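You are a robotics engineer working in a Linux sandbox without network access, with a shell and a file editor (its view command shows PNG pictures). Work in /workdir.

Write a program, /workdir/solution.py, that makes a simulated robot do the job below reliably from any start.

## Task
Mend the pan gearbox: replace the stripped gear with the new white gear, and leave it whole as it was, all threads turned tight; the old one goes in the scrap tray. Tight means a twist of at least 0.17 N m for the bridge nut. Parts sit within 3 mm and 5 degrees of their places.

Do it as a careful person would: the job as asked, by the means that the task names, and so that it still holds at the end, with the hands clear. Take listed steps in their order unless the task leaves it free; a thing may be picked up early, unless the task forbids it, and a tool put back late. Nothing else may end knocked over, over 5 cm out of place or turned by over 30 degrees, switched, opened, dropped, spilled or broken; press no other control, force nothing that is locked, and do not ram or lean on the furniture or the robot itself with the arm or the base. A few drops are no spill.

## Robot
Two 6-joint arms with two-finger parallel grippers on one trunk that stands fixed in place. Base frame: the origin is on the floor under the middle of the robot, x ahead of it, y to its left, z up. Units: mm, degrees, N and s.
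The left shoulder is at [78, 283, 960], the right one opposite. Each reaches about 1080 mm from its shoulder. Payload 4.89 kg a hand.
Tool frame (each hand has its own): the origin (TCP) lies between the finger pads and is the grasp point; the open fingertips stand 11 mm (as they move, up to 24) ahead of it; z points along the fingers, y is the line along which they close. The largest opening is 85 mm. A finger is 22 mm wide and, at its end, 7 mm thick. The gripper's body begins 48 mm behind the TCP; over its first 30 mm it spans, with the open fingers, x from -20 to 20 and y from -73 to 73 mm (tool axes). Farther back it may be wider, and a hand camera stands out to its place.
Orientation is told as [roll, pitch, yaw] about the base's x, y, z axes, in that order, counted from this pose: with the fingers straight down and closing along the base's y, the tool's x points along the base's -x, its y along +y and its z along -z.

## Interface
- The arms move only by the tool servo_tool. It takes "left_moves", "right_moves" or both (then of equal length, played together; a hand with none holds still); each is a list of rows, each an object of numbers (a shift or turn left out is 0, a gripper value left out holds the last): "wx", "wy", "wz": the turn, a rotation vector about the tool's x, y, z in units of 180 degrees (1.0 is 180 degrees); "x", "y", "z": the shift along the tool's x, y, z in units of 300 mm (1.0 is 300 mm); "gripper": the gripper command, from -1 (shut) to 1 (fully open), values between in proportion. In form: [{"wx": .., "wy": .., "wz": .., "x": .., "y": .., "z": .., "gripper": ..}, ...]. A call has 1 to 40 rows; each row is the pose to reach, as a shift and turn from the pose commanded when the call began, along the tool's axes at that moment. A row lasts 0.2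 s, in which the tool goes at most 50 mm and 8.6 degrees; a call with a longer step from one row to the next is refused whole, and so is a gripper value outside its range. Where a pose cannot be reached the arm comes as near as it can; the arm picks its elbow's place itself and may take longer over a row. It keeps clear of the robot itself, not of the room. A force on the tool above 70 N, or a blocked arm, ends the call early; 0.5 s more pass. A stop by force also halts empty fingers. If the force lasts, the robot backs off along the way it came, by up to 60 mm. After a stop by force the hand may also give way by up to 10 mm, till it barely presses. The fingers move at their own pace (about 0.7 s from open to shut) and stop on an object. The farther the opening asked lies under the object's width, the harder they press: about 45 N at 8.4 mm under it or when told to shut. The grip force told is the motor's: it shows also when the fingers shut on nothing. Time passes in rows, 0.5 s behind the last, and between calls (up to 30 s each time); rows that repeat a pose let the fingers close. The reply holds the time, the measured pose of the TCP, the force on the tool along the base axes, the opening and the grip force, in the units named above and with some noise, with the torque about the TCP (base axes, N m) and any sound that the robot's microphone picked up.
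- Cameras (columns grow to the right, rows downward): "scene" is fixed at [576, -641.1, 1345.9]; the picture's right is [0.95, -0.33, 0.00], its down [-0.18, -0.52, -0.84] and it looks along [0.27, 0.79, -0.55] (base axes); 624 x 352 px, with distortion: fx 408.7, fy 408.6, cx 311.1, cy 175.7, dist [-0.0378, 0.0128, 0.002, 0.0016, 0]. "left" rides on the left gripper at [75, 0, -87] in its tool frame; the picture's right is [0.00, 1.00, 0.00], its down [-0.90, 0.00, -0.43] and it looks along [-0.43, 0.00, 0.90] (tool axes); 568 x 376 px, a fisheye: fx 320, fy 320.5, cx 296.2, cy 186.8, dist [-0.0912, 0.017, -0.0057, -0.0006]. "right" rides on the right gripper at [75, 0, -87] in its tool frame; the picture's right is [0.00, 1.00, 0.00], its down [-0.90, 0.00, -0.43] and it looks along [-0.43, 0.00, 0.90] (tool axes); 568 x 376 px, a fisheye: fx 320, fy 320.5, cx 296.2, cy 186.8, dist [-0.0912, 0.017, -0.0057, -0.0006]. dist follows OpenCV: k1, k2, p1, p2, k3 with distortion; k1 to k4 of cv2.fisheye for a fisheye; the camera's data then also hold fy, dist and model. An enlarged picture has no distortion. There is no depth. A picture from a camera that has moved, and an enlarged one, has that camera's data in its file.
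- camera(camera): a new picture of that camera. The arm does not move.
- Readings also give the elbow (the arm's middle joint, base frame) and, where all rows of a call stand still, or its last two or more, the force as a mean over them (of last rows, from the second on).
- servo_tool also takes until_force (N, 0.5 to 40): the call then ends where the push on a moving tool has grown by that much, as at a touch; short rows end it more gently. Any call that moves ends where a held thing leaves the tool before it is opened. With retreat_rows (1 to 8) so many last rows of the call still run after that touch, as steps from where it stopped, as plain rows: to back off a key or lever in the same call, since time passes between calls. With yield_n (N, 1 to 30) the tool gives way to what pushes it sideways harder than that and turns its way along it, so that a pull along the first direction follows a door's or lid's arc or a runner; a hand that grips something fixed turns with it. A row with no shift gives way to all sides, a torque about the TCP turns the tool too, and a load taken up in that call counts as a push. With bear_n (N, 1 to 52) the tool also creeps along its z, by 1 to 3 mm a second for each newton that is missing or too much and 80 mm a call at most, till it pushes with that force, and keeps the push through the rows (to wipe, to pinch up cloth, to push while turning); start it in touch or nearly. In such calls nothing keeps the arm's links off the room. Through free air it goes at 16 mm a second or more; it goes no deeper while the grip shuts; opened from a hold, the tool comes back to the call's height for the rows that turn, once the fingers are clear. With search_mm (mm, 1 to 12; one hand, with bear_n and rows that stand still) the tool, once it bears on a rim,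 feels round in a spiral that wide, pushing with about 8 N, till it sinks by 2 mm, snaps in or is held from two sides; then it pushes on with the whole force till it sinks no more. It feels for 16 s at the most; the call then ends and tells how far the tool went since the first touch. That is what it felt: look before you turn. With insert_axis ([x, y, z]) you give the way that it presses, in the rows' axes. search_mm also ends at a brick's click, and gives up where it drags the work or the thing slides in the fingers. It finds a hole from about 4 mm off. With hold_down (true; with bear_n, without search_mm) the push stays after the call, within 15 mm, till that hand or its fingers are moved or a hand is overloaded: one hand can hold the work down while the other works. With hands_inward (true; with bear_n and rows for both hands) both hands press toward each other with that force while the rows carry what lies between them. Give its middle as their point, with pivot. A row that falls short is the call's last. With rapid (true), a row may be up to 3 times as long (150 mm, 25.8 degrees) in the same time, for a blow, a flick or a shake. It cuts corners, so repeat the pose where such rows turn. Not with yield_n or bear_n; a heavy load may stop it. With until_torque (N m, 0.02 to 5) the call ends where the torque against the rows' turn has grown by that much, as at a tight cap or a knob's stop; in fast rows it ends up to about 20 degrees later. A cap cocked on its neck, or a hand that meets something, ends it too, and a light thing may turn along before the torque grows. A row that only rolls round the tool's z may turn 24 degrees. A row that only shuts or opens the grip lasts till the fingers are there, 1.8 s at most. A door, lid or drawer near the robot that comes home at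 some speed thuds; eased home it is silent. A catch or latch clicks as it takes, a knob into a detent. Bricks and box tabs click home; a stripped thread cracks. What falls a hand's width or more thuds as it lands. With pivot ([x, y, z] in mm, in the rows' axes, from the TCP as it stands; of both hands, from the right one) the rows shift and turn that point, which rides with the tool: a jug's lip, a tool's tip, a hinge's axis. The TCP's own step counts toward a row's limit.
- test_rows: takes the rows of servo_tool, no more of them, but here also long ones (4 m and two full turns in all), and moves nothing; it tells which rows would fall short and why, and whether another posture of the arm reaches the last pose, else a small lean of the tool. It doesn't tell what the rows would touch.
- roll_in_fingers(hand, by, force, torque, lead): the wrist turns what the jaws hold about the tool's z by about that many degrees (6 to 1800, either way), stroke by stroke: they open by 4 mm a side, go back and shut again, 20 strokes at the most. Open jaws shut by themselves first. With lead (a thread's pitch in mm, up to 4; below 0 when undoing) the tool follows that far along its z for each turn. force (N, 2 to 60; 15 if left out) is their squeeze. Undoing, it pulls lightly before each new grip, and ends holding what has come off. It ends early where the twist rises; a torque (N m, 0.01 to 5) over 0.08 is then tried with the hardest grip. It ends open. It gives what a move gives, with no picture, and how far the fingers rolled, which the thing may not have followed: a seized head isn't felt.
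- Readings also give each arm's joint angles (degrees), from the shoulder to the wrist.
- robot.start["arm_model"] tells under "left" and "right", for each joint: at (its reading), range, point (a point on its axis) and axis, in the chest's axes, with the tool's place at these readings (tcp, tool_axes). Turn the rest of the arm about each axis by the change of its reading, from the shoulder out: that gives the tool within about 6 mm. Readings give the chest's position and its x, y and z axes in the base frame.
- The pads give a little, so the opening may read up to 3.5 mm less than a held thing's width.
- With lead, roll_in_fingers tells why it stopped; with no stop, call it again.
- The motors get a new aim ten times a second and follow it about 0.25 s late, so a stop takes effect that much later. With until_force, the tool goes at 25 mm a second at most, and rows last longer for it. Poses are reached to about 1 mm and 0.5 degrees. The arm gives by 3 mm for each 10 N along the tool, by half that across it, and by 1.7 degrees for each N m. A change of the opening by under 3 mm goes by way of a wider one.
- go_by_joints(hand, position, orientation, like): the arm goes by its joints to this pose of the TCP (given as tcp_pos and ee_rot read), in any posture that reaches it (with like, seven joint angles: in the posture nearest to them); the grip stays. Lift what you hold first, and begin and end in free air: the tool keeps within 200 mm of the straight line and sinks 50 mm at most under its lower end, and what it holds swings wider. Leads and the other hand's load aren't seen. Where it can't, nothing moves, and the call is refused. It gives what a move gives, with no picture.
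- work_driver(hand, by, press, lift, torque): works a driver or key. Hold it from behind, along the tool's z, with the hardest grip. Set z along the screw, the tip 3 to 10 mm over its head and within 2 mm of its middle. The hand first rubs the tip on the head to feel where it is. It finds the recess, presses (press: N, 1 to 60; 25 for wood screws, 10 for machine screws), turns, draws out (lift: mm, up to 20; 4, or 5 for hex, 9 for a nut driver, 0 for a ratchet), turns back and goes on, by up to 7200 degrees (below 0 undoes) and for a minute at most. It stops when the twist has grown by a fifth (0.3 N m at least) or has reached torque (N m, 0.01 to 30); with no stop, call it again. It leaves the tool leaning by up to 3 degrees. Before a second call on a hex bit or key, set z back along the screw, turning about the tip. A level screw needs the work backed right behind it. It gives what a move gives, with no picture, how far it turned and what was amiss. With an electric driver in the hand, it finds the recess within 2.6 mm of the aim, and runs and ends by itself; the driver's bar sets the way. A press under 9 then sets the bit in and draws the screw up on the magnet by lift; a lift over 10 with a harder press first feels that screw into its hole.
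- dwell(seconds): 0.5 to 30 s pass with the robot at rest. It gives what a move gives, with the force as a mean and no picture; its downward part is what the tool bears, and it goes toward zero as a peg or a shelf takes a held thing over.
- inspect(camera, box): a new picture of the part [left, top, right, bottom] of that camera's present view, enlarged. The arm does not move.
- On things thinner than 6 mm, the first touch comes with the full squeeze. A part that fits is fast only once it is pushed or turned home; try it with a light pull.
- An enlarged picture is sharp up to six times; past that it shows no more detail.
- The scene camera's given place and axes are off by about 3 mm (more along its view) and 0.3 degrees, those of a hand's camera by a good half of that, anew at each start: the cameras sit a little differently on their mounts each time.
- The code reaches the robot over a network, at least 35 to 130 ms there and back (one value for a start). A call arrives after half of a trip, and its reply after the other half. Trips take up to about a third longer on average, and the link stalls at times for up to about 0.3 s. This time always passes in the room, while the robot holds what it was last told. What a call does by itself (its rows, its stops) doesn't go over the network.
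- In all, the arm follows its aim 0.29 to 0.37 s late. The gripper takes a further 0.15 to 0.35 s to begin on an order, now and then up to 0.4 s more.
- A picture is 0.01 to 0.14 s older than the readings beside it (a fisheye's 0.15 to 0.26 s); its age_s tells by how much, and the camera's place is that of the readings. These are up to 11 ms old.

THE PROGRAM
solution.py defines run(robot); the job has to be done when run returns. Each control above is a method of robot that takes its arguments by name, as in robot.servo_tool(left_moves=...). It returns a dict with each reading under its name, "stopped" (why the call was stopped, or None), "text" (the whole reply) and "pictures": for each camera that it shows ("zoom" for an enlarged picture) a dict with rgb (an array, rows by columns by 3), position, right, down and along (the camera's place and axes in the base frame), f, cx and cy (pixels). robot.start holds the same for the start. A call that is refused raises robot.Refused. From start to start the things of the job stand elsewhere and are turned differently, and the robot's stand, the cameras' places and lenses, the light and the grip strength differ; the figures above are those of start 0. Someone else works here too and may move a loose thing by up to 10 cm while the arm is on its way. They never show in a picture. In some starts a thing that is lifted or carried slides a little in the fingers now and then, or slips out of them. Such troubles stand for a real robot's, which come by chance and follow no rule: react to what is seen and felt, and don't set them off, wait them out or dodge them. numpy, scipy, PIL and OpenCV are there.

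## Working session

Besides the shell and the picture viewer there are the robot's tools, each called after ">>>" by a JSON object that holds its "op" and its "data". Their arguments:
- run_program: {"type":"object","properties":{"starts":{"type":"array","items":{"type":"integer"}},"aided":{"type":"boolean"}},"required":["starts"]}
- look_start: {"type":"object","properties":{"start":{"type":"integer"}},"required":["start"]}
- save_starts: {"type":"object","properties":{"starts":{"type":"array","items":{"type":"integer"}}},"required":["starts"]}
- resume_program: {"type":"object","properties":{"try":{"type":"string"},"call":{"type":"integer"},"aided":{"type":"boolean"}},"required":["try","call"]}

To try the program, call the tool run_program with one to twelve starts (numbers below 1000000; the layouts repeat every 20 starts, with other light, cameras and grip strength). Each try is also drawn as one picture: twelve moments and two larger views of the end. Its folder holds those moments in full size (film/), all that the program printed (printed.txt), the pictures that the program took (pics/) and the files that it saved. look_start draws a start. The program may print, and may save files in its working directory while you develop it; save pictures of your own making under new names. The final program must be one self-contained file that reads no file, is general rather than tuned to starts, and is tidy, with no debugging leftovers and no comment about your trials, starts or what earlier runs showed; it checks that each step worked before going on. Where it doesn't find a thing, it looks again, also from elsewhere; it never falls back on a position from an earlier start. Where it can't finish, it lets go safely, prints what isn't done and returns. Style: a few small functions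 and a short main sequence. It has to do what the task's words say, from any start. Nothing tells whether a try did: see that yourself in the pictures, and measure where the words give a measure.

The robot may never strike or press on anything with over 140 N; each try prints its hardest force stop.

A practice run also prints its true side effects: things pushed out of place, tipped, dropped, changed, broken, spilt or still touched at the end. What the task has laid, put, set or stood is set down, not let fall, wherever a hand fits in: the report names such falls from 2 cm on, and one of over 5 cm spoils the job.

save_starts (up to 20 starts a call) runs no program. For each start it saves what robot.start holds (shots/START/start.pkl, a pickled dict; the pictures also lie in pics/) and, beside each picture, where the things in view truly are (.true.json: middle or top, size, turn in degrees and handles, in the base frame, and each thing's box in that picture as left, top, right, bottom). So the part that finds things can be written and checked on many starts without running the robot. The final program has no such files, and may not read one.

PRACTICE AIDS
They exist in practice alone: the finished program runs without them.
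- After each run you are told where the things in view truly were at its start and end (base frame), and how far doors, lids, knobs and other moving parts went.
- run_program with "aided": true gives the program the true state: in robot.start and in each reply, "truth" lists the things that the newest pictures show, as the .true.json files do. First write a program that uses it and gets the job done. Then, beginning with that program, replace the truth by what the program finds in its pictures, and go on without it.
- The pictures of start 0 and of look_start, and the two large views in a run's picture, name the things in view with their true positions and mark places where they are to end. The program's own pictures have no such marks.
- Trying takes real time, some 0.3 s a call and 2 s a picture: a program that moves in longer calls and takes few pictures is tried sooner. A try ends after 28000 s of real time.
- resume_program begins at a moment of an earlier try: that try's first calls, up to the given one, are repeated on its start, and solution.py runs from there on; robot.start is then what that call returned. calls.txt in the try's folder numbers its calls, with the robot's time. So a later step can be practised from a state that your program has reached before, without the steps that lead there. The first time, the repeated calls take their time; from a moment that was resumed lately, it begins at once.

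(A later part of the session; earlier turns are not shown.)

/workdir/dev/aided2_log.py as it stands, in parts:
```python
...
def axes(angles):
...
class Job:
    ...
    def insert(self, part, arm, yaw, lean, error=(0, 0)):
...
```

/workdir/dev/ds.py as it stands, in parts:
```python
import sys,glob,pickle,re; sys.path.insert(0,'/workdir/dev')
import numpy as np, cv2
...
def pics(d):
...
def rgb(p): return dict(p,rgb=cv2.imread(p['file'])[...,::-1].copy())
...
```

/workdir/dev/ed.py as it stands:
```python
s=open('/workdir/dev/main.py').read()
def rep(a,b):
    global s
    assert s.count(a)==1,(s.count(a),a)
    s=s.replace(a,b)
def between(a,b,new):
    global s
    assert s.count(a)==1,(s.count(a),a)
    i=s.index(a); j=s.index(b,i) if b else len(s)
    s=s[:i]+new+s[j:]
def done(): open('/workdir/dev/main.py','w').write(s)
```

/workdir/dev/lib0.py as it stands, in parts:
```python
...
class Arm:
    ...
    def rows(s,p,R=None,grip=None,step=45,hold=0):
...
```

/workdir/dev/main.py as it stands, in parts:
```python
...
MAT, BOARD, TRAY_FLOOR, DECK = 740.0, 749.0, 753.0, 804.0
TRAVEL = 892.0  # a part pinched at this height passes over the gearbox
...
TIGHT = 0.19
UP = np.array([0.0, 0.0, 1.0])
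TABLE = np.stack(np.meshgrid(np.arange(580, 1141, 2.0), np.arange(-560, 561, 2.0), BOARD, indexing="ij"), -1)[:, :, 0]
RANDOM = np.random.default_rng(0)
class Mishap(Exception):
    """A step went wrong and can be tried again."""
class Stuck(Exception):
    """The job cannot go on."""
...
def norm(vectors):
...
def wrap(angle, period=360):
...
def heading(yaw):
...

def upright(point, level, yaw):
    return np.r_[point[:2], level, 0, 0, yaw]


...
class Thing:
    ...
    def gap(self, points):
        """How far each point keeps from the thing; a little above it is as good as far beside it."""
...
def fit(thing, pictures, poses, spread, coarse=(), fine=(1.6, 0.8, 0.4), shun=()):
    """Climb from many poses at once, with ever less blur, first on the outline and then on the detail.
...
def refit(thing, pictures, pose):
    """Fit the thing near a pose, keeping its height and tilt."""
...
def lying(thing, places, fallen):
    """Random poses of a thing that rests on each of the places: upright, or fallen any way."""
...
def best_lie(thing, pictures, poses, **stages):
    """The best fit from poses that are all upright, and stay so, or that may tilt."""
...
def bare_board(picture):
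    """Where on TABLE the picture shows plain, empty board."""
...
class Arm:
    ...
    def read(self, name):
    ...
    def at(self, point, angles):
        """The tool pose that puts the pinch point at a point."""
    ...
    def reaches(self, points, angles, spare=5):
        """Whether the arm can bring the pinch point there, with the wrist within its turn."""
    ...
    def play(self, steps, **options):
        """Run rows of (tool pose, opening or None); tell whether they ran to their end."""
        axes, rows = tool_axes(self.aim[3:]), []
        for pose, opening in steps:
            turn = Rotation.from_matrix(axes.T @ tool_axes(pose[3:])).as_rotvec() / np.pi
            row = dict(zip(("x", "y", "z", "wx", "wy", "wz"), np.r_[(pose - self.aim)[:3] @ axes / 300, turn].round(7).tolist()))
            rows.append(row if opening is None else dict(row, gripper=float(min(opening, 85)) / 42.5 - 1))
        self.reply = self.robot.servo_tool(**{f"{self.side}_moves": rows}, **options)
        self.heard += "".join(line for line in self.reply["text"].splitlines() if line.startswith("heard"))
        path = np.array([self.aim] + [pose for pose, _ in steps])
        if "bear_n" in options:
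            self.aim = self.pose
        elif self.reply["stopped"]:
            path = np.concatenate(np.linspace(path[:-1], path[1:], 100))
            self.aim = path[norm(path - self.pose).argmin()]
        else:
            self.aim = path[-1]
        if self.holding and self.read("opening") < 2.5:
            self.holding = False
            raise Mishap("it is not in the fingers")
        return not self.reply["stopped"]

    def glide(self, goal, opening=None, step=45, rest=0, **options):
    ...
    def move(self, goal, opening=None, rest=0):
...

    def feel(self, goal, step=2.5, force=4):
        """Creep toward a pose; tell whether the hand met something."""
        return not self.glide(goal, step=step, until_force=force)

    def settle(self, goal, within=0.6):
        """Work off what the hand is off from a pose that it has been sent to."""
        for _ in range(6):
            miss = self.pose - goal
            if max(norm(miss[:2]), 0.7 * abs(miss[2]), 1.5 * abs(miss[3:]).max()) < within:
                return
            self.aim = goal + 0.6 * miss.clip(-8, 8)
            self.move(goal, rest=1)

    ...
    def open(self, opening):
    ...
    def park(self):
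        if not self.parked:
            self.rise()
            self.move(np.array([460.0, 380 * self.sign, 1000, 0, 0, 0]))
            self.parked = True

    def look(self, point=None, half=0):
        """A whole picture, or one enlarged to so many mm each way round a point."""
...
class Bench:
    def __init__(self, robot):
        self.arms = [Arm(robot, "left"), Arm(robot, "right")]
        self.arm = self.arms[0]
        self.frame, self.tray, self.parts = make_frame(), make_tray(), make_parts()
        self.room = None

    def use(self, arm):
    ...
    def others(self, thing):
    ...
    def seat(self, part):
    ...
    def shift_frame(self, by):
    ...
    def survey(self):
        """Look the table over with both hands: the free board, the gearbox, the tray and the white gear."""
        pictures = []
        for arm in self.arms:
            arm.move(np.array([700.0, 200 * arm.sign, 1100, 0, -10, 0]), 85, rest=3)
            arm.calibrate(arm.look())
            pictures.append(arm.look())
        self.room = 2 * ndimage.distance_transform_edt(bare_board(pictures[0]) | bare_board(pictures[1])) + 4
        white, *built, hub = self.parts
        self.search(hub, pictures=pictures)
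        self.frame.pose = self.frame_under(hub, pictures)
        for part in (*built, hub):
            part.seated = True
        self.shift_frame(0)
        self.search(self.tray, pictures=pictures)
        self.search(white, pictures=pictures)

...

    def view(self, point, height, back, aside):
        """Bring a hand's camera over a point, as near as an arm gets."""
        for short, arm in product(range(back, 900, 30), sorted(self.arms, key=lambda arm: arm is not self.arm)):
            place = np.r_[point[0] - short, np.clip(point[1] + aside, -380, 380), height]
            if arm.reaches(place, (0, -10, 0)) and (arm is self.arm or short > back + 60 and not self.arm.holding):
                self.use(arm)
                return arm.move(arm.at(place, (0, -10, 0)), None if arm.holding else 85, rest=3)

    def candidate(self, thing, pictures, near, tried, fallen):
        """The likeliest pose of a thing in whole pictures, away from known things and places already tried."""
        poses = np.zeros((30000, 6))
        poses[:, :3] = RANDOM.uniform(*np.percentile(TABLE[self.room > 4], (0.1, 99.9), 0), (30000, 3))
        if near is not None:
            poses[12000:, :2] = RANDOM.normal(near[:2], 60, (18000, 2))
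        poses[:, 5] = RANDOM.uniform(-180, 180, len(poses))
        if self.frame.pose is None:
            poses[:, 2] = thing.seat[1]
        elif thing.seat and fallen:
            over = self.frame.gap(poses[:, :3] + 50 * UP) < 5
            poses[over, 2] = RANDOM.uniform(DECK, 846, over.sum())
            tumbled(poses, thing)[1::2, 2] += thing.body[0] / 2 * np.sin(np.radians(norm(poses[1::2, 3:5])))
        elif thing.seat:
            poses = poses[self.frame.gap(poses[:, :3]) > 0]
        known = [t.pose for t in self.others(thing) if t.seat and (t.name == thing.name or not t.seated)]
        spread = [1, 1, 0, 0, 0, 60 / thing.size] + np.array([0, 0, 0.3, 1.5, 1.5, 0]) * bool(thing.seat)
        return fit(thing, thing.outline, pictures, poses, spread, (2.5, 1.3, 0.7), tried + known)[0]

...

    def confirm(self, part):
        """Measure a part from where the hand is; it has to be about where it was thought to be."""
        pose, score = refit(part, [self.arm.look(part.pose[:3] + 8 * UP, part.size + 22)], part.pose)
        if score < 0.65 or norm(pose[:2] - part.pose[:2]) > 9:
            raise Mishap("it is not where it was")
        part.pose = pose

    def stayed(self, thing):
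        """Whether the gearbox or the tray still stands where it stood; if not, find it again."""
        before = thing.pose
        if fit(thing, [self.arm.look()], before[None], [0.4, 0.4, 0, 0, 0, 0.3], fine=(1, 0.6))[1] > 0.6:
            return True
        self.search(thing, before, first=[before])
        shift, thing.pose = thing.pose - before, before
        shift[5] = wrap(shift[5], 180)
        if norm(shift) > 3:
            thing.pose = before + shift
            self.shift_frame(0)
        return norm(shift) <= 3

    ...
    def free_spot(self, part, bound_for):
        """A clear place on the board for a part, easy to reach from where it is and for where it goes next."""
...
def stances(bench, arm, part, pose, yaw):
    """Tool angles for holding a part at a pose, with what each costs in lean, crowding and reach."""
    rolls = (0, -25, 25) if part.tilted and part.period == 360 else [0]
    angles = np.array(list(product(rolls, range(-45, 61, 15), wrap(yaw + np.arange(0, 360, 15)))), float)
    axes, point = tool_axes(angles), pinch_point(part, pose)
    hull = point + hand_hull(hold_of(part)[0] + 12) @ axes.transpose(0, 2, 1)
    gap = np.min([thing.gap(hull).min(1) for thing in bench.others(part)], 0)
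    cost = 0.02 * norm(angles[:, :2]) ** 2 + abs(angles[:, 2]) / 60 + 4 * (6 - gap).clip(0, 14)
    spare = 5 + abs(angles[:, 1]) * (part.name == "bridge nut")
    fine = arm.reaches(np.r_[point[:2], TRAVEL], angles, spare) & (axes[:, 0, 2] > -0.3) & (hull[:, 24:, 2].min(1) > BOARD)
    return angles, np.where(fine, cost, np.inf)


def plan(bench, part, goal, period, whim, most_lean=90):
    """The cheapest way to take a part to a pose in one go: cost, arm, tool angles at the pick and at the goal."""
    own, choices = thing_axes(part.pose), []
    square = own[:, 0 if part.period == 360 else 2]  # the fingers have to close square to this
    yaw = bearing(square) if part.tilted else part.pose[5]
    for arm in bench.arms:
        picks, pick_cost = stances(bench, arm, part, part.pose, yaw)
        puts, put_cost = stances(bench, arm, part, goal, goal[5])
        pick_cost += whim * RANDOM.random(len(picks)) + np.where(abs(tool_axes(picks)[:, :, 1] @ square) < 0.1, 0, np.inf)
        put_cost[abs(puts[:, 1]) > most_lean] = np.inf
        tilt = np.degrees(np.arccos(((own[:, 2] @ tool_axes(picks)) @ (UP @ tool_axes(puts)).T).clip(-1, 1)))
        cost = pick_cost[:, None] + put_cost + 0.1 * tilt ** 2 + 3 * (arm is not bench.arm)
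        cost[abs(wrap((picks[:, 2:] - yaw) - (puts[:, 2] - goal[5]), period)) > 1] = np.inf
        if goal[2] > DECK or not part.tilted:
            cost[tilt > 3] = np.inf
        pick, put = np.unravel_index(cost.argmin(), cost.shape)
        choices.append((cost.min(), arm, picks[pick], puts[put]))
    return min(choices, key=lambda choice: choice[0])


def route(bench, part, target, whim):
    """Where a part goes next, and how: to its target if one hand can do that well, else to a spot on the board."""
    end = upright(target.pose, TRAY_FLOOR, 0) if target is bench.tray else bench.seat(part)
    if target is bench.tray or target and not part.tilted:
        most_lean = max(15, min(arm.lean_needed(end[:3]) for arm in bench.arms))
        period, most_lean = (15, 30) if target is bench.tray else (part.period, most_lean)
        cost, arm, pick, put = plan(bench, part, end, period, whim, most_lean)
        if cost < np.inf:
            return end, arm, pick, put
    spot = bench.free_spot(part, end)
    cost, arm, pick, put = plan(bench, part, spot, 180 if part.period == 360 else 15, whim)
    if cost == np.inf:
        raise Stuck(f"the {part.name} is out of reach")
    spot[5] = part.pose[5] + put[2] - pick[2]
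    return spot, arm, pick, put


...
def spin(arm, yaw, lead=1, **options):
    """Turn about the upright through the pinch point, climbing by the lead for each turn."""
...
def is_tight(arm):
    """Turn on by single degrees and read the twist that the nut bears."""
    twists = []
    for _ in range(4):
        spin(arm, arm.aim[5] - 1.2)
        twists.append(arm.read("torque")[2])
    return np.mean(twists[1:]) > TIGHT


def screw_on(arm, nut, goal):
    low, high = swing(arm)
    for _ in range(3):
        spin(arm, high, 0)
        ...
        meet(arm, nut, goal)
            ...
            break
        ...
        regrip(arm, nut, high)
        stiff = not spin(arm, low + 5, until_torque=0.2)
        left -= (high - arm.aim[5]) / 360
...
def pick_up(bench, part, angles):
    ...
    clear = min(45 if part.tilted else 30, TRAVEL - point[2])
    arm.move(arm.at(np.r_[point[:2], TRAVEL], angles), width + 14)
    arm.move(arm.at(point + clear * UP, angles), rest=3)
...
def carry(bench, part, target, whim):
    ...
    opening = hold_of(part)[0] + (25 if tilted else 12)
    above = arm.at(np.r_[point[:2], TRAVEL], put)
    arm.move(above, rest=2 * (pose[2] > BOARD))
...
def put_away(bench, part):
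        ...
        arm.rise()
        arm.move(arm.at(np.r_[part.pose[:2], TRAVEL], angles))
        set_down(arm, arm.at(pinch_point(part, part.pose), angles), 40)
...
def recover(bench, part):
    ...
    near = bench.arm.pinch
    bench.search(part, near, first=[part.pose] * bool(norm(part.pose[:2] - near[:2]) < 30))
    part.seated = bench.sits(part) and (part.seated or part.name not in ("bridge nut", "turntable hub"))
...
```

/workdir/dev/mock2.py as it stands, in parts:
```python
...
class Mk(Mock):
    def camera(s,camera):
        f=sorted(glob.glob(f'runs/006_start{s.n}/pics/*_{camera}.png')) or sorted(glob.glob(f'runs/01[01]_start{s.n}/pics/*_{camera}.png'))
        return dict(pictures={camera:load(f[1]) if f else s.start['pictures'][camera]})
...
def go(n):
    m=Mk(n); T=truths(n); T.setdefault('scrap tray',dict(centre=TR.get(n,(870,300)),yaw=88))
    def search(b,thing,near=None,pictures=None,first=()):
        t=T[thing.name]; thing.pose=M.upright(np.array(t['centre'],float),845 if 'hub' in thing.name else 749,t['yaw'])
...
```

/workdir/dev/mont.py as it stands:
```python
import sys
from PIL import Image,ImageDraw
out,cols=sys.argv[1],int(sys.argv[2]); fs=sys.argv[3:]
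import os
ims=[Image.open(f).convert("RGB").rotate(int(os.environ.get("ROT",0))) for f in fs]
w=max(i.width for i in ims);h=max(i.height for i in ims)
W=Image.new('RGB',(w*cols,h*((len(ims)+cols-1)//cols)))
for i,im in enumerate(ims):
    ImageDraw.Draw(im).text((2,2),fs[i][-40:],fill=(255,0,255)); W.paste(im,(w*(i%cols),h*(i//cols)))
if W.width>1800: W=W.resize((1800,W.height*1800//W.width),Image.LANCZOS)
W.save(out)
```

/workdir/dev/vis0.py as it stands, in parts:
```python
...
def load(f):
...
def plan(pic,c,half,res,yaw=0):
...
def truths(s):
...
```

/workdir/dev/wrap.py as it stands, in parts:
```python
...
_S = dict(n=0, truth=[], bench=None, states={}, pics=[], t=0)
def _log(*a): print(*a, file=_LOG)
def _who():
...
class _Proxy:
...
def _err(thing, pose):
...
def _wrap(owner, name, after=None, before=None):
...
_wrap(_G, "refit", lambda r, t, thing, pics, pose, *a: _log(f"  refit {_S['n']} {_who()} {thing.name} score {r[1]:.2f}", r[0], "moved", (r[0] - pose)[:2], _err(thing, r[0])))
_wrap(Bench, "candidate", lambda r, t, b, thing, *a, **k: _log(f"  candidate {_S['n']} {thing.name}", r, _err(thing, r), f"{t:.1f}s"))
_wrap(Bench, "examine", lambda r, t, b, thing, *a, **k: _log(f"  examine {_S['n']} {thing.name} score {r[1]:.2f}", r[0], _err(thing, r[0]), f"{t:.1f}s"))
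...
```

```bash
cd /workdir; cat > /tmp/e.py <<'E'
import sys; sys.path.insert(0,'/workdir/dev')
from ed import *
rep("        self.room = None\n","        self.room = self.middle = None  # the free space round each place of TABLE; the middle of the board\n")
between('''        white, *built, hub = self.parts''','''    def view(''','''        self.middle = np.percentile(TABLE[self.room > 4], (1, 99), 0).mean(0)
        white, *built, hub = self.parts
        self.search(hub, self.middle, self.candidates(hub, pictures, self.middle, BOARD_HALF))
        yaws = range(-180, 180)
        poses = np.array([upright(hub.pose[:3] - hub.seat[0] * heading(yaw), BOARD, yaw) for yaw in yaws])
        self.frame.pose = fit(self.frame, pictures, poses, [0.3, 0.3, 0, 0, 0, 0.3], fine=(3, 1))[0]
        for part in (*built, hub):
            part.seated = True
        self.shift_frame(0)
        for thing in (self.tray, white):
            self.search(thing, self.middle, self.candidates(thing, pictures, self.middle, BOARD_HALF))

''')
rep("UP = np.array","BOARD_HALF = (170, 350)\nUP = np.array")
rep("np.clip(point[1] + aside, -380, 380)","np.clip(point[1], self.middle[1] - 290, self.middle[1] + 290) + aside")
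between('''    def candidate(''','''    def confirm(''','''    def lookalikes(self, thing):
        return [t.pose for t in self.others(thing) if t.seat and t.period == thing.period
                and norm(np.subtract(t.colour, thing.colour)) < 0.35]

    def candidates(self, thing, pictures, centre, reach):
        """The likeliest poses of a thing within reach of a point: upright, then fallen."""
        places = np.c_[centre[:2] + RANDOM.uniform(-1, 1, (25000, 2)) * reach, np.full(25000, BOARD)]
        if self.frame.pose is None:
            places[:, 2] = thing.seat[1]
        elif thing.seat:
            over = self.frame.gap(places + 50 * UP) < 0
            places[over, 2] = RANDOM.uniform(DECK, 846, over.sum())
        for fallen in (False, True) if thing.seat else [False]:
            yield best_lie(thing, pictures, lying(thing, places, fallen), coarse=(2.5, 1.2), fine=(0.8,),
                           shun=self.lookalikes(thing))

    def sweep(self, thing, near):
        """Candidates from one part of the table after another, beginning round a point."""
        tiles = [self.middle + (x, y, 0) for x, y in product((-90, 90), (-330, -110, 110, 330))]
        for centre in [near[:3]] + sorted(tiles, key=lambda tile: norm(tile - near[:3])):
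            self.view(centre, 1010, 70, 0)
            picture = self.arm.look(np.r_[centre[:2], BOARD + 20], 150 + thing.size)
            yield from self.candidates(thing, [picture], centre, 150)

    def examine(self, thing, guess):
        """Look at a likely place from two sides; give the pose that fits there and its score."""
        pictures = []
        for aside in (-55, 55):
            self.view(guess, 930 + thing.size, 20 if guess[2] < DECK - 20 else -20, aside)
            pictures.append(self.arm.look(guess[:3] + 8 * UP, thing.size + 45))
        if not thing.seat:
            return refit(thing, pictures, guess)
        fits = []
        for fallen, count in ((False, 2000), (True, 6000)):
            poses = lying(thing, np.zeros((count, 3)), fallen)
            poses[:, :3] = guess[:3] + RANDOM.normal(size=(count, 3)) * (7, 7, 10)
            if thing.period == 360:
                poses[:, 5] = guess[5] + RANDOM.normal(0, 5, count) + RANDOM.choice((0, 180), count)
            fits.append(best_lie(thing, pictures, poses, coarse=(2.5, 1.2), fine=(0.8, 0.4), shun=self.lookalikes(thing)))
        pose, score = max(fits, key=lambda found: found[1])
        level = min((MAT, BOARD, TRAY_FLOOR, DECK, thing.seat[1]), key=lambda z: abs(z - pose[2]))
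        flat, flat_score = refit(thing, pictures, upright(pose, level, pose[5]))
        return (flat, flat_score) if flat_score > 0.9 * score else (pose, score)

    def search(self, thing, near, first=()):
        """Find a thing: at the candidates given, else round a point, else anywhere on the table."""
        for guess, promise in chain(first, self.sweep(thing, near)):
            if promise > 0.2:
                pose, score = self.examine(thing, guess)
                if score > 0.55:
                    thing.pose = pose
                    return
        raise Stuck(f"the {thing.name} is nowhere to be seen")

''')
rep("self.search(thing, before, first=[before])","self.search(thing, before, [(before, 1)])")
rep("first=[part.pose] * bool(norm(part.pose[:2] - near[:2]) < 30))","[(part.pose, norm(part.pose[:2] - near[:2]) < 30)])")
# motion
between('''        if "bear_n" in options:''','''        elif self.reply["stopped"]''','''        short = "out of reach" in self.reply["text"]
        if short or "bear_n" in options or "now the measured one" in self.reply["text"]:
            self.aim = self.pose
''')
rep('''        return not self.reply["stopped"]
''','''        if short and norm(self.aim - path[-1]) > 3:
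            raise Mishap("it is out of reach")
        return not self.reply["stopped"]
''')
rep('''    def feel(self''','''    def travel(self, point, angles, opening=None, rest=0):
        """Take the pinch point to a point, drawing the hand in on the way if it has to turn at full stretch."""
        if not self.reaches(np.linspace(self.pinch, point), np.linspace(self.aim[3:], angles), 0).all():
            for end, turned in ((self.pinch, self.aim[3:]), (point, angles)):
                self.move(self.at(np.r_[min(end[0], 700), end[1:]], turned))
        self.move(self.at(point, angles), opening, rest)

    def feel(self''')
rep("return arm.move(arm.at(place, (0, -10, 0)), None if arm.holding else 85, rest=3)","return arm.travel(place, (0, -10, 0), None if arm.holding else 85, rest=3)")
rep("arm.move(arm.at(np.r_[point[:2], TRAVEL], angles), width + 14)","arm.travel(over(point), angles, width + 14)")
between('''    above = arm.at(np.r_[point[:2], TRAVEL], put)''','''    part.pose = pose''','''    arm.travel(over(point), put, rest=2)
    if pose[2] > BOARD and not bench.stayed(target):
        raise Mishap(f"the {target.name} has been moved")
    if norm(arm.pinch - over(point)) > 8:
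        arm.travel(over(point), put)
''')
rep("arm.move(arm.at(np.r_[part.pose[:2], TRAVEL], angles))","arm.travel(over(part.pose), angles)")
rep("def upright(","def over(point):\n    return np.r_[point[:2], TRAVEL]\n\n\ndef upright(")
rep('''            over = self.frame.gap(places + 50 * UP) < 0
            places[over, 2] = RANDOM.uniform(DECK, 846, over.sum())''','''            atop = self.frame.gap(places + 50 * UP) < 0
            places[atop, 2] = RANDOM.uniform(DECK, 846, atop.sum())''')
between('''    fine = arm.reaches(np.r_''','''    return angles, np.where''','''    wrist_aside = abs(point[1] - 259 * axes[:, 1, 2] - bench.middle[1])
    fine = (arm.reaches(over(point), angles, spare) & (axes[:, 0, 2] > -0.3) & (hull[:, 24:, 2].min(1) > BOARD)
            & (wrist_aside < BOARD_HALF[1] + 40))
''')
rep(", most_lean=90):","):")
rep("        put_cost[abs(puts[:, 1]) > most_lean] = np.inf\n","")
between('''    if target is bench.tray or target and not part.tilted:''','''    cost, arm, pick, put = plan(bench, part, spot''','''    spot = bench.free_spot(part, end)
    if target is bench.tray or target and not part.tilted:
        cost, arm, pick, put = plan(bench, part, end, 15 if target is bench.tray else part.period, whim)
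        if cost < np.inf and (target is bench.tray or abs(put[1]) <= 15 or norm(spot[:3] - part.pose[:3]) < 40):
            return end, arm, pick, put
''')
done()
s=open('/workdir/dev/wrap.py').read()
s=s.replace('''_wrap(Bench, "candidate", lambda r, t, b, thing, *a, **k: _log(f"  candidate {_S['n']} {thing.name}", r, _err(thing, r), f"{t:.1f}s"))''','''_wrap(_G, "best_lie", lambda r, t, thing, *a, **k: _log(f"  lie {_S['n']} {_who()} {thing.name} score {r[1]:.2f}", r[0], _err(thing, r[0]), f"{t:.1f}s"))''')
open('/workdir/dev/wrap.py','w').write(s)
E
python /tmp/e.py; cat > dev/t_survey.py <<'E'
import sys,time; sys.path.insert(0,'/workdir/dev')
from ds import *
from vis0 import load,truths
np.set_printoptions(precision=0)
class R: pass
dirs=sorted(glob.glob('runs/008_*'))+sorted(glob.glob('runs/010_*'))
for d in dirs[int(sys.argv[1])::2]:
    n=int(d.split('start')[1]); T=truths(n); T.setdefault('scrap tray',dict(centre={0:(865,303),12:(882,252),4:(1018,138),5:(924,363),7:(827,130),16:(867,278),19:(930,370)}.get(n%20)))
    r=R(); r.start=pickle.load(open(f'shots/{n%20}/start.pkl','rb')); b=Bench(r)
    ps=[load(sorted(glob.glob(f'{d}/pics/*_{s}.png'))[1]) for s in('left','right')] if '008_' in d else [rgb(p) for p in pics(d)[1:4:2]]
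    b.room = 2 * ndimage.distance_transform_edt(bare_board(ps[0]) | bare_board(ps[1])) + 4
    b.middle=np.percentile(TABLE[b.room > 4], (1, 99), 0).mean(0)
    white,*built,hub=b.parts; o=[]; t0=time.process_time()
    for t in (hub,b.tray,white):
        p,s=next(b.candidates(t,ps,b.middle,BOARD_HALF)); o.append(f"{s:.2f} {norm(p[:2]-T[t.name]['centre'][:2]):.0f} |")
        b.frame.pose=upright(np.array(T['gearbox frame']['centre']),749,T['gearbox frame']['yaw'])
        for q in (*built,hub): q.seated=True
        b.shift_frame(0)
    print(d,b.middle[:2],*o,round(time.process_time()-t0,1),flush=True)
E
export OMP_NUM_THREADS=1; (python dev/t_survey.py 0 > /tmp/a0 2>&1 & python dev/t_survey.py 1 > /tmp/a1 2>&1; wait); cat /tmp/a0 /tmp/a1
```

```text
runs/008_start0 [787.  52.] 0.52 5 | 0.92 4 | -0.15 4 | 9.3
runs/008_start12 [812.  -3.] 0.58 3 | 0.88 3 | -0.28 7 | 8.8
runs/008_start26 [771.   5.] 0.44 3 | 1.11 5 | 0.01 6 | 8.0
runs/008_start34 [772. 101.] 0.53 0 | 0.83 1 | -0.44 5 | 8.3
runs/010_start1 [801. 182.] 0.58 1 | 0.79 2 | -0.40 8 | 7.8
runs/010_start13 [829.  10.] 0.58 1 | 1.02 1 | -0.21 5 | 7.8
runs/010_start16 [805.  21.] 0.57 2 | 0.87 4 | -0.19 4 | 9.7
runs/010_start2 [826. -46.] 0.57 2 | 1.18 1 | -0.18 7 | 9.5
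runs/010_start5 [834. 114.] 0.49 1 | 0.74 1 | -0.17 1 | 9.0
runs/010_start8 [841. -40.] 0.57 1 | 1.17 1 | -0.14 7 | 8.5
runs/008_start11 [809. -44.] 0.40 2 | 0.89 1 | 0.09 203 | 9.4
runs/008_start14 [773.  99.] 0.37 3 | 0.76 3 | -0.21 9 | 8.5
runs/008_start31 [805. -39.] 0.49 2 | 1.03 6 | -0.10 8 | 8.6
runs/008_start6 [769.   4.] 0.58 4 | 0.99 6 | -0.15 8 | 8.4
runs/010_start12 [812.  -2.] 0.59 2 | 0.88 6 | -0.38 2 | 8.2
runs/010_start15 [840. -32.] 0.51 2 | 1.12 2 | 0.04 232 | 7.8
runs/010_start19 [833. 119.] 0.55 1 | 0.78 1 | -0.25 2 | 8.8
runs/010_start4 [944. -13.] 0.54 2 | 0.95 8 | -0.40 5 | 9.2
runs/010_start7 [835. -31.] 0.53 0 | 1.04 1 | -0.22 6 | 9.6
runs/010_start9 [803.  47.] 0.57 1 | 0.89 4 | -0.04 290 | 8.6
```

```bash
cd /workdir; sed -i 's/coarse=(2.5, 1.2), fine=(0.8,),$/coarse=(2, 1.2, 0.7), fine=(),/' dev/main.py; sed -i "s/{norm(p\[:2\]-T\[t.name\]\['centre'\]\[:2\]):.0f} |\")/{norm(p[:2]-T[t.name]['centre'][:2]):.0f} {p[:3] if t is white else ''}|\")/" dev/t_survey.py
export OMP_NUM_THREADS=1; (python dev/t_survey.py 0 > /tmp/a0 2>&1 & python dev/t_survey.py 1 > /tmp/a1 2>&1; wait); cat /tmp/a0 /tmp/a1 | cut -d/ -f2; ROT=180 python dev/mont.py /tmp/m.png 3 runs/010_start9/pics/007_right.png runs/010_start15/pics/007_right.png runs/008_start11/pics/004_right.png
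```

```text
008_start0 [787.  52.] 0.98 5 | 0.95 4 | 1.31 3 [ 783. -182.  751.]| 8.5
008_start12 [812.  -3.] 1.13 3 | 0.90 3 | 0.99 3 [ 934. -259.  746.]| 8.4
008_start26 [771.   5.] 0.85 3 | 1.14 5 | 1.06 3 [ 816. -254.  747.]| 8.2
008_start34 [772. 101.] 0.96 0 | 0.85 1 | 1.33 1 [898. -53. 748.]| 8.1
010_start1 [801. 182.] 1.07 2 | 0.81 2 | 1.46 1 [917. -86. 749.]| 8.1
010_start13 [829.  10.] 1.09 1 | 1.05 1 | 0.96 1 [ 994. -168.  743.]| 8.3
010_start16 [805.  21.] 1.07 2 | 0.90 4 | 1.18 2 [ 842. -143.  753.]| 8.6
010_start2 [826. -46.] 1.06 2 | 1.20 1 | 1.02 3 [ 928. -287.  749.]| 9.2
010_start5 [834. 114.] 0.92 1 | 0.76 1 | 0.89 1 [899. -70. 747.]| 8.3
010_start8 [841. -40.] 1.07 1 | 1.21 1 | 1.13 1 [ 960. -289.  749.]| 7.7
008_start11 [809. -44.] 0.79 2 | 0.91 1 | 0.70 1 [ 878. -306.  750.]| 9.1
008_start14 [773.  99.] 0.69 3 | 0.79 3 | 1.01 3 [899. -57. 748.]| 8.4
008_start31 [805. -39.] 0.95 3 | 1.07 6 | 1.03 1 [ 878. -304.  745.]| 8.4
008_start6 [769.   4.] 1.08 4 | 1.02 6 | 1.18 7 [ 815. -259.  747.]| 8.0
010_start12 [812.  -2.] 1.14 2 | 0.91 6 | 1.08 3 [ 933. -259.  746.]| 8.3
010_start15 [840. -32.] 0.97 2 | 1.15 2 | 0.67 2 [ 918. -280.  750.]| 8.8
010_start19 [833. 119.] 1.03 2 | 0.81 1 | 1.19 2 [ 918. -113.  751.]| 9.0
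010_start4 [944. -13.] 1.05 2 | 0.98 8 | 1.43 1 [872.  -6. 746.]| 8.3
010_start7 [835. -31.] 1.01 0 | 1.08 1 | 1.19 2 [ 861. -302.  745.]| 7.6
010_start9 [803.  47.] 1.09 2 | 0.92 5 | 0.75 2 [ 921. -138.  747.]| 8.9Traceback (most recent call last):
  File "/workdir/dev/mont.py", line 5, in <module>
    ims=[Image.open(f).convert("RGB").rotate(int(os.environ.get("ROT",0))) for f in fs]
         ~~~~~~~~~~^^^
    fp = builtins.open(filename, "rb")
FileNotFoundError: [Errno 2] No such file or directory: 'runs/010_start9/pics/007_right.png'
```

View /tmp/m.png

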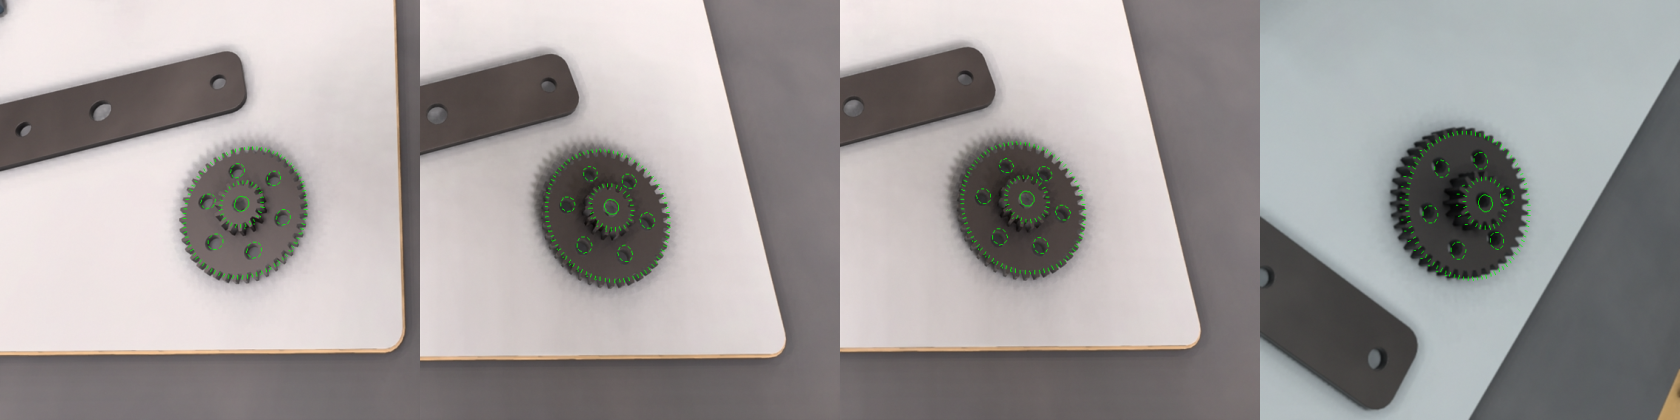

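```bash
cd /workdir; rm /tmp/m.png; for n in 1 2 8 13 16 19; do echo -n "$n: "; grep -E "spin<screw_on|spin<is_tight|feel<on_thread|STEP 1[345]" runs/010_start$n/log.txt | sed -n '/STEP 13/,$p' | sed -E 's/.*STEP.*/\n  /; s/.*on_thread.*(stopped).*/T+/; s/.*on_thread.*/T-/; s/.*screw_on.*Tz ([-0-9.]+).*stopped.*/S\1/; s/.*screw_on.*Tz ([-0-9.]+).*/s\1/; s/.*is_tight.*Tz ([-0-9.]+).*/t\1/' | tr '\n' ' '; echo; done; a=$(grep "STEP 13" runs/010_start2/log.txt | awk '{print $5}'); dev/lg 010_start2 $((a+9)) $((a+22)) 170; b=$(grep "STEP 14" runs/010_start2/log.txt | awk '{print $5}'); dev/lg 010_start2 $((b-10)) $b 170
```

```text
1:     s0.02 s0.05 T+ s0.02 s0.06 s0.06 s0.01 s0.03 S-0.28 t0.15 t0.15 t0.22 t0.27     s0.01 s0.05 T+ s0.02 s0.06 s0.02 s0.0 s0.01 s0.16 S-0.28 t0.16 t0.18 t0.23 t0.25     
2:     s-0.01 s0.03 T+ s0.01 s0.02 s0.04 s0.03 s0.0 s0.03 s0.02 s0.05 s0.01 s0.05 s0.04 s0.03 s0.0 s0.07 s0.05 s-0.01 s0.11 S-0.27 t0.23 t0.27 t0.24 t0.23     s-0.03 s0.02 T+ s0.0 s0.04 s0.02 s0.01 s0.02 S-0.3 t0.18 t0.17 t0.23 t0.26     
8:     s0.0 s0.02 T+ s0.03 s0.03 s0.0 s-0.04 s0.01 s-0.02 S-0.27 t0.19 t0.21 t0.25 t0.25     s-0.01 s0.01 T+ s0.0 s0.06 s0.04 s0.01 s0.02 S0.0 t0.12 t0.13 t0.21 t0.18 S-0.27 t0.18 t0.24 t0.2 t0.29     
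13:     s-0.03 s-0.01 T+ s0.04 s0.01 s0.01 s-0.04 s-0.03 s0.12 S-0.27 t0.16 t0.2 t0.21 t0.28     s0.02 s0.01 T+ s-0.02 s0.0 s0.03 s0.0 s0.01 s0.19 S-0.29 t0.13 t0.1 t0.27 t0.27     
16:     s-0.03 s0.01 T+ s0.01 s0.05 s0.05 s-0.01 s0.04 S-0.28 t0.11 t0.09 t0.24 t0.12 S-0.39 t0.09 t0.13 t0.2 t0.28     s0.03 s-0.03 T+ s0.01 s0.03 s0.04 s0.01 s0.0 s0.02 S-0.26 t0.18 t0.17 t0.25 t0.27     
19:     s0.0 s0.03 T+ s0.03 s0.01 s0.0 s0.0 s-0.01 S0.01 t0.2 t0.14 t0.25 t0.17 S-0.25 t0.15 t0.13 t0.24 t0.28     s-0.01 s0.03 T+ s0.0 s0.03 s0.04 s0.0 s0.04 s0.11 S-0.35 t0.13 t0.21 t0.21 t0.3     
 369 655.0 r settle<pick_up r2 [792.5 28.8 773.6 0. -14.9 -4.9] F [-0.9 0.5 0.2] Tz -0.01 o 39.5 0.0 
 370 656.1 r settle<pick_up r2 [792.8 27.8 773.8 0. -14.9 -4.9] F [ 0.8 -0.4 -1.1] Tz -0.03 o 39.5 0.0 
 371 657.2 r settle<pick_up r2 [791.7 28.4 774. -0.5 -15.2 -4.2] F [ 0.6 -0.3 0.3] Tz 0.02 o 39.5 0.0 
 372 658.3 r settle<pick_up r2 [792.5 28.6 773.8 0. -14.9 -4.9] F [-0.3 -0.8 -0.8] Tz 0.02 o 39.5 0.0 
 373 659.8 r shut<pick_up r1 [792.6 28.5 775. 0. -14.9 -4.9] F [-0.8 -0.3 2.6] Tz -0.03 o 23.9 37.1 
 374 661.3 r rise<pick_up r4 [792.9 27.3 908.7 0.1 -15.1 -4.8] F [ 0.3 0.4 -1.4] Tz -0.01 o 23.9 37.0 
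 375 663.0 r carry<bring r5 [896.4 -27.2 910.7 0.3 -15.2 5.8] F [ 1.3 -0.9 0.2] Tz 0.0 o 23.9 37.0 
 377 665.5 r view<examine r8 [ 876.4 -148.9 1054.6 0.1 -10.1 0.2] F [ 0.3 -0.1 -0.3] Tz 0.0 o 23.9 37.0 
 379 667.4 r view<examine r6 [ 846.7 -38.4 1052.8 0.1 -10.1 0.2] F [-0.6 -0.6 -0.5] Tz -0.02 o 23.9 37.0 
 refit 380 examine<search gearbox score 1.63 [ 849.1 -95.1 749. 0. 0. -128.9] moved [-0.4 -0.4] err [ 0.1 -0.1 0. ] yaw 0.1 truetilt 0
 examine 380 gearbox score 1.63 [ 849.1 -95.1 749. 0. 0. -128.9] err [ 0.1 -0.1 0. ] yaw 0.1 truetilt 0 0.4s
 stayed 380 gearbox True score 1.63 err [0.4 0.4 0. ] yaw -0.1 truetilt 0
 381 669.4 r carry<bring r4 [898.7 -29.3 909.8 0.2 -15. 5.7] F [-0.6 0.1 0.2] Tz -0.01 o 23.9 36.9 
 382 672.1 r spin<screw_on r10 [902.2 -32.6 909.5 0. -15.3 84.9] F [-0.1 0.8 -0.6] Tz -0.01 o 23.9 36.9 
 464 866.9 r open<regrip r1 [899.2 -26.6 870. 0.1 -14.8 -35.2] F [-0.2 0.6 -0.1] Tz -0.02 o 35.2 0.1 
 465 870.6 r spin<regrip r15 [901.6 -32.8 869.5 -0.1 -15. 85.1] F [ 0.1 0.9 -0.5] Tz 0.02 o 35.2 0.0 
 466 872.1 r shut<regrip r1 [902. -32.6 870.1 -0.2 -15.1 85.1] F [2.2 1. 2.3] Tz -0.02 o 24.4 36.5 
 467 873.4 r spin<screw_on r15 [900.5 -32.5 870.3 0. -15.2 67.1] F [ 1. 0.7 -0.1] Tz -0.27 o 24.4 36.5 stopped in row 4 (right hand): the torque grew by the amount asked;
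 468 874.3 r spin<is_tight r1 [900.6 -32.4 870.3 0. -15.1 66.8] F [-4.1 -2.1 0.7] Tz 0.23 o 24.4 36.9 
 469 875.2 r spin<is_tight r1 [900.5 -32.4 870.3 0. -15.2 65.7] F [ 0.1 -0.6 0.6] Tz 0.27 o 24.4 37.1 
 470 876.1 r spin<is_tight r1 [900.4 -32.3 870.3 0. -15.2 64.5] F [-1.4 1. 0.3] Tz 0.24 o 24.4 36.9 
 471 877.0 r spin<is_tight r1 [900.3 -32.2 870.3 0. -15.2 63.4] F [ 0.2 0.7 -0.5] Tz 0.23 o 24.4 36.9 
 472 878.3 r open<carry r1 [900.3 -32.2 870.3 0. -15.2 62.8] F [-0.6 -0.9 0.4] Tz 0.02 o 36.9 0.0 
 473 879.6 r carry<bring r3 [899.6 -31.3 894.2 0. -15.2 62.8] F [-1.4 -0.8 -0.2] Tz -0.04 o 36.9 0.0 
 refit 474 confirm<carry bridge nut score 1.14 [ 902.3 -27.6 844. 0. 0. -116.4] moved [-0.7 1. ] err [-0.7 0.4 0. ] yaw -0.4 truetilt 0
== STEP 14 call 474 bridge nut gearbox
= route bridge nut [ 738.6 -218.8 749. 0. 0. -128.1] -> [ 795.9 -160.6 844. 0. 0. -129.1] right [0. 0. 6.9] [0. 0. 5.9]
```

```bash
cd /workdir; cat > /tmp/e.py <<'E'
import sys; sys.path.insert(0,'/workdir/dev')
from ed import *
rep('''    for _ in range(4):
        spin(arm, arm.aim[5] - 1.2)''','''    for _ in range(6):
        spin(arm, arm.aim[5] - 1.2)''')
rep("np.mean(twists[1:])","np.mean(twists[2:])")
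rep("low + 5, until_torque","low + 8, until_torque")
rep("380 * self.sign, 1000","310 * self.sign, 1000")
rep("promise > 0.2","promise > 0.3")
done()
E
python /tmp/e.py
cat > dev/drop.py <<'E'
_call0 = _Proxy.__getattr__
def _dropping(s, name):
    call = _call0(s, name)
    if "rng" not in _S:
        _S["rng"] = np.random.default_rng(int(abs(sum(s.start["left_tcp_pos"]) * 10 + s.start["pictures"]["left"]["rgb"].sum())))
        _S["drops"] = set(_S["rng"].choice(16, NDROPS, replace=False).tolist())
    def inner(**k):
        b, step = _S["bench"], len(_S["states"]) - 1
        if name == "servo_tool" and b and b.arm.holding and step in _S["drops"]:
            w = _who()
            if w.startswith("travel") or w.startswith("rise") and _S["rng"].random() < 0.35:
                _S["drops"].remove(step); key = b.arm.side + "_moves"; rows = k[key]
                for r in rows[_S["rng"].integers(len(rows)):]: r["gripper"] = float(b.arm.read("opening") + 8) / 42.5 - 1
                _log("!! DROP"); print("DROP", end=" "); call(**k)
                return call(**{key: [dict(gripper=-1)]})
        return call(**k)
    return inner
_Proxy.__getattr__ = _dropping
E
cat > dev/mk <<'E'
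#!/bin/bash
cd /workdir; cat dev/main.py dev/wrap.py > solution.py
[ -n "$1" ] && { echo "NDROPS = $1" >> solution.py; cat dev/drop.py >> solution.py; }
(cd /tmp; python -c "import runpy; runpy.run_path('/workdir/solution.py')")
E
chmod +x dev/mk; dev/mk 5; sed -i 's/def search(b,thing,near=None,pictures=None,first=())/def search(b,thing,near=None,first=())/; s/runs\/01\[01\]_start/runs\/010_start/' dev/mock2.py; export OMP_NUM_THREADS=1; (python dev/mock2.py 2 4 1 > /tmp/a0 2>&1 & python dev/mock2.py 19 12 13 > /tmp/a1 2>&1; wait); cat /tmp/a0 /tmp/a1 | cut -c1-250 | head -30
```

```text
2 427 867 0.7 hub:r nut:r nut:r-15/-15 bri:r out:r bla:r col:r str:r-15/-15 whi:r col:r bla:r out:r bri:r nut:r-15/-15 nut:r hub:r
4 401 858 0.6 hub:r nut:r nut:r-15/-15 bri:r out:r-15/-15 bla:r-15/-15 col:r str:l-30/-30 whi:r-15/-15 col:r bla:r-15/-15 out:r-15/-15 bri:r nut:r-15/-15 nut:r hub:r
1 359 711 0.6 hub:l nut:l nut:l bri:l out:l bla:l col:l str:l whi:r-15/-15 whi:l col:l bla:l out:l bri:l nut:l nut:l hub:l
19 359 696 0.7 hub:l nut:l nut:l bri:l out:l bla:l col:l str:l whi:r-15/-15 whi:l col:l bla:l out:l bri:l nut:l nut:l hub:l
12 415 880 0.6 hub:r-15/-15 nut:r-15/-15 nut:l bri:l out:l-15/-15 bla:l col:l str:l whi:r whi:l col:l bla:l out:l-15/-15 bri:l nut:l nut:r-15/-15 hub:r-15/-15
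13 363 706 0.5 hub:r nut:r nut:l bri:r out:r bla:r col:l str:l whi:r-15/-30 whi:r col:l bla:l out:r bri:r nut:l nut:r hub:r
```

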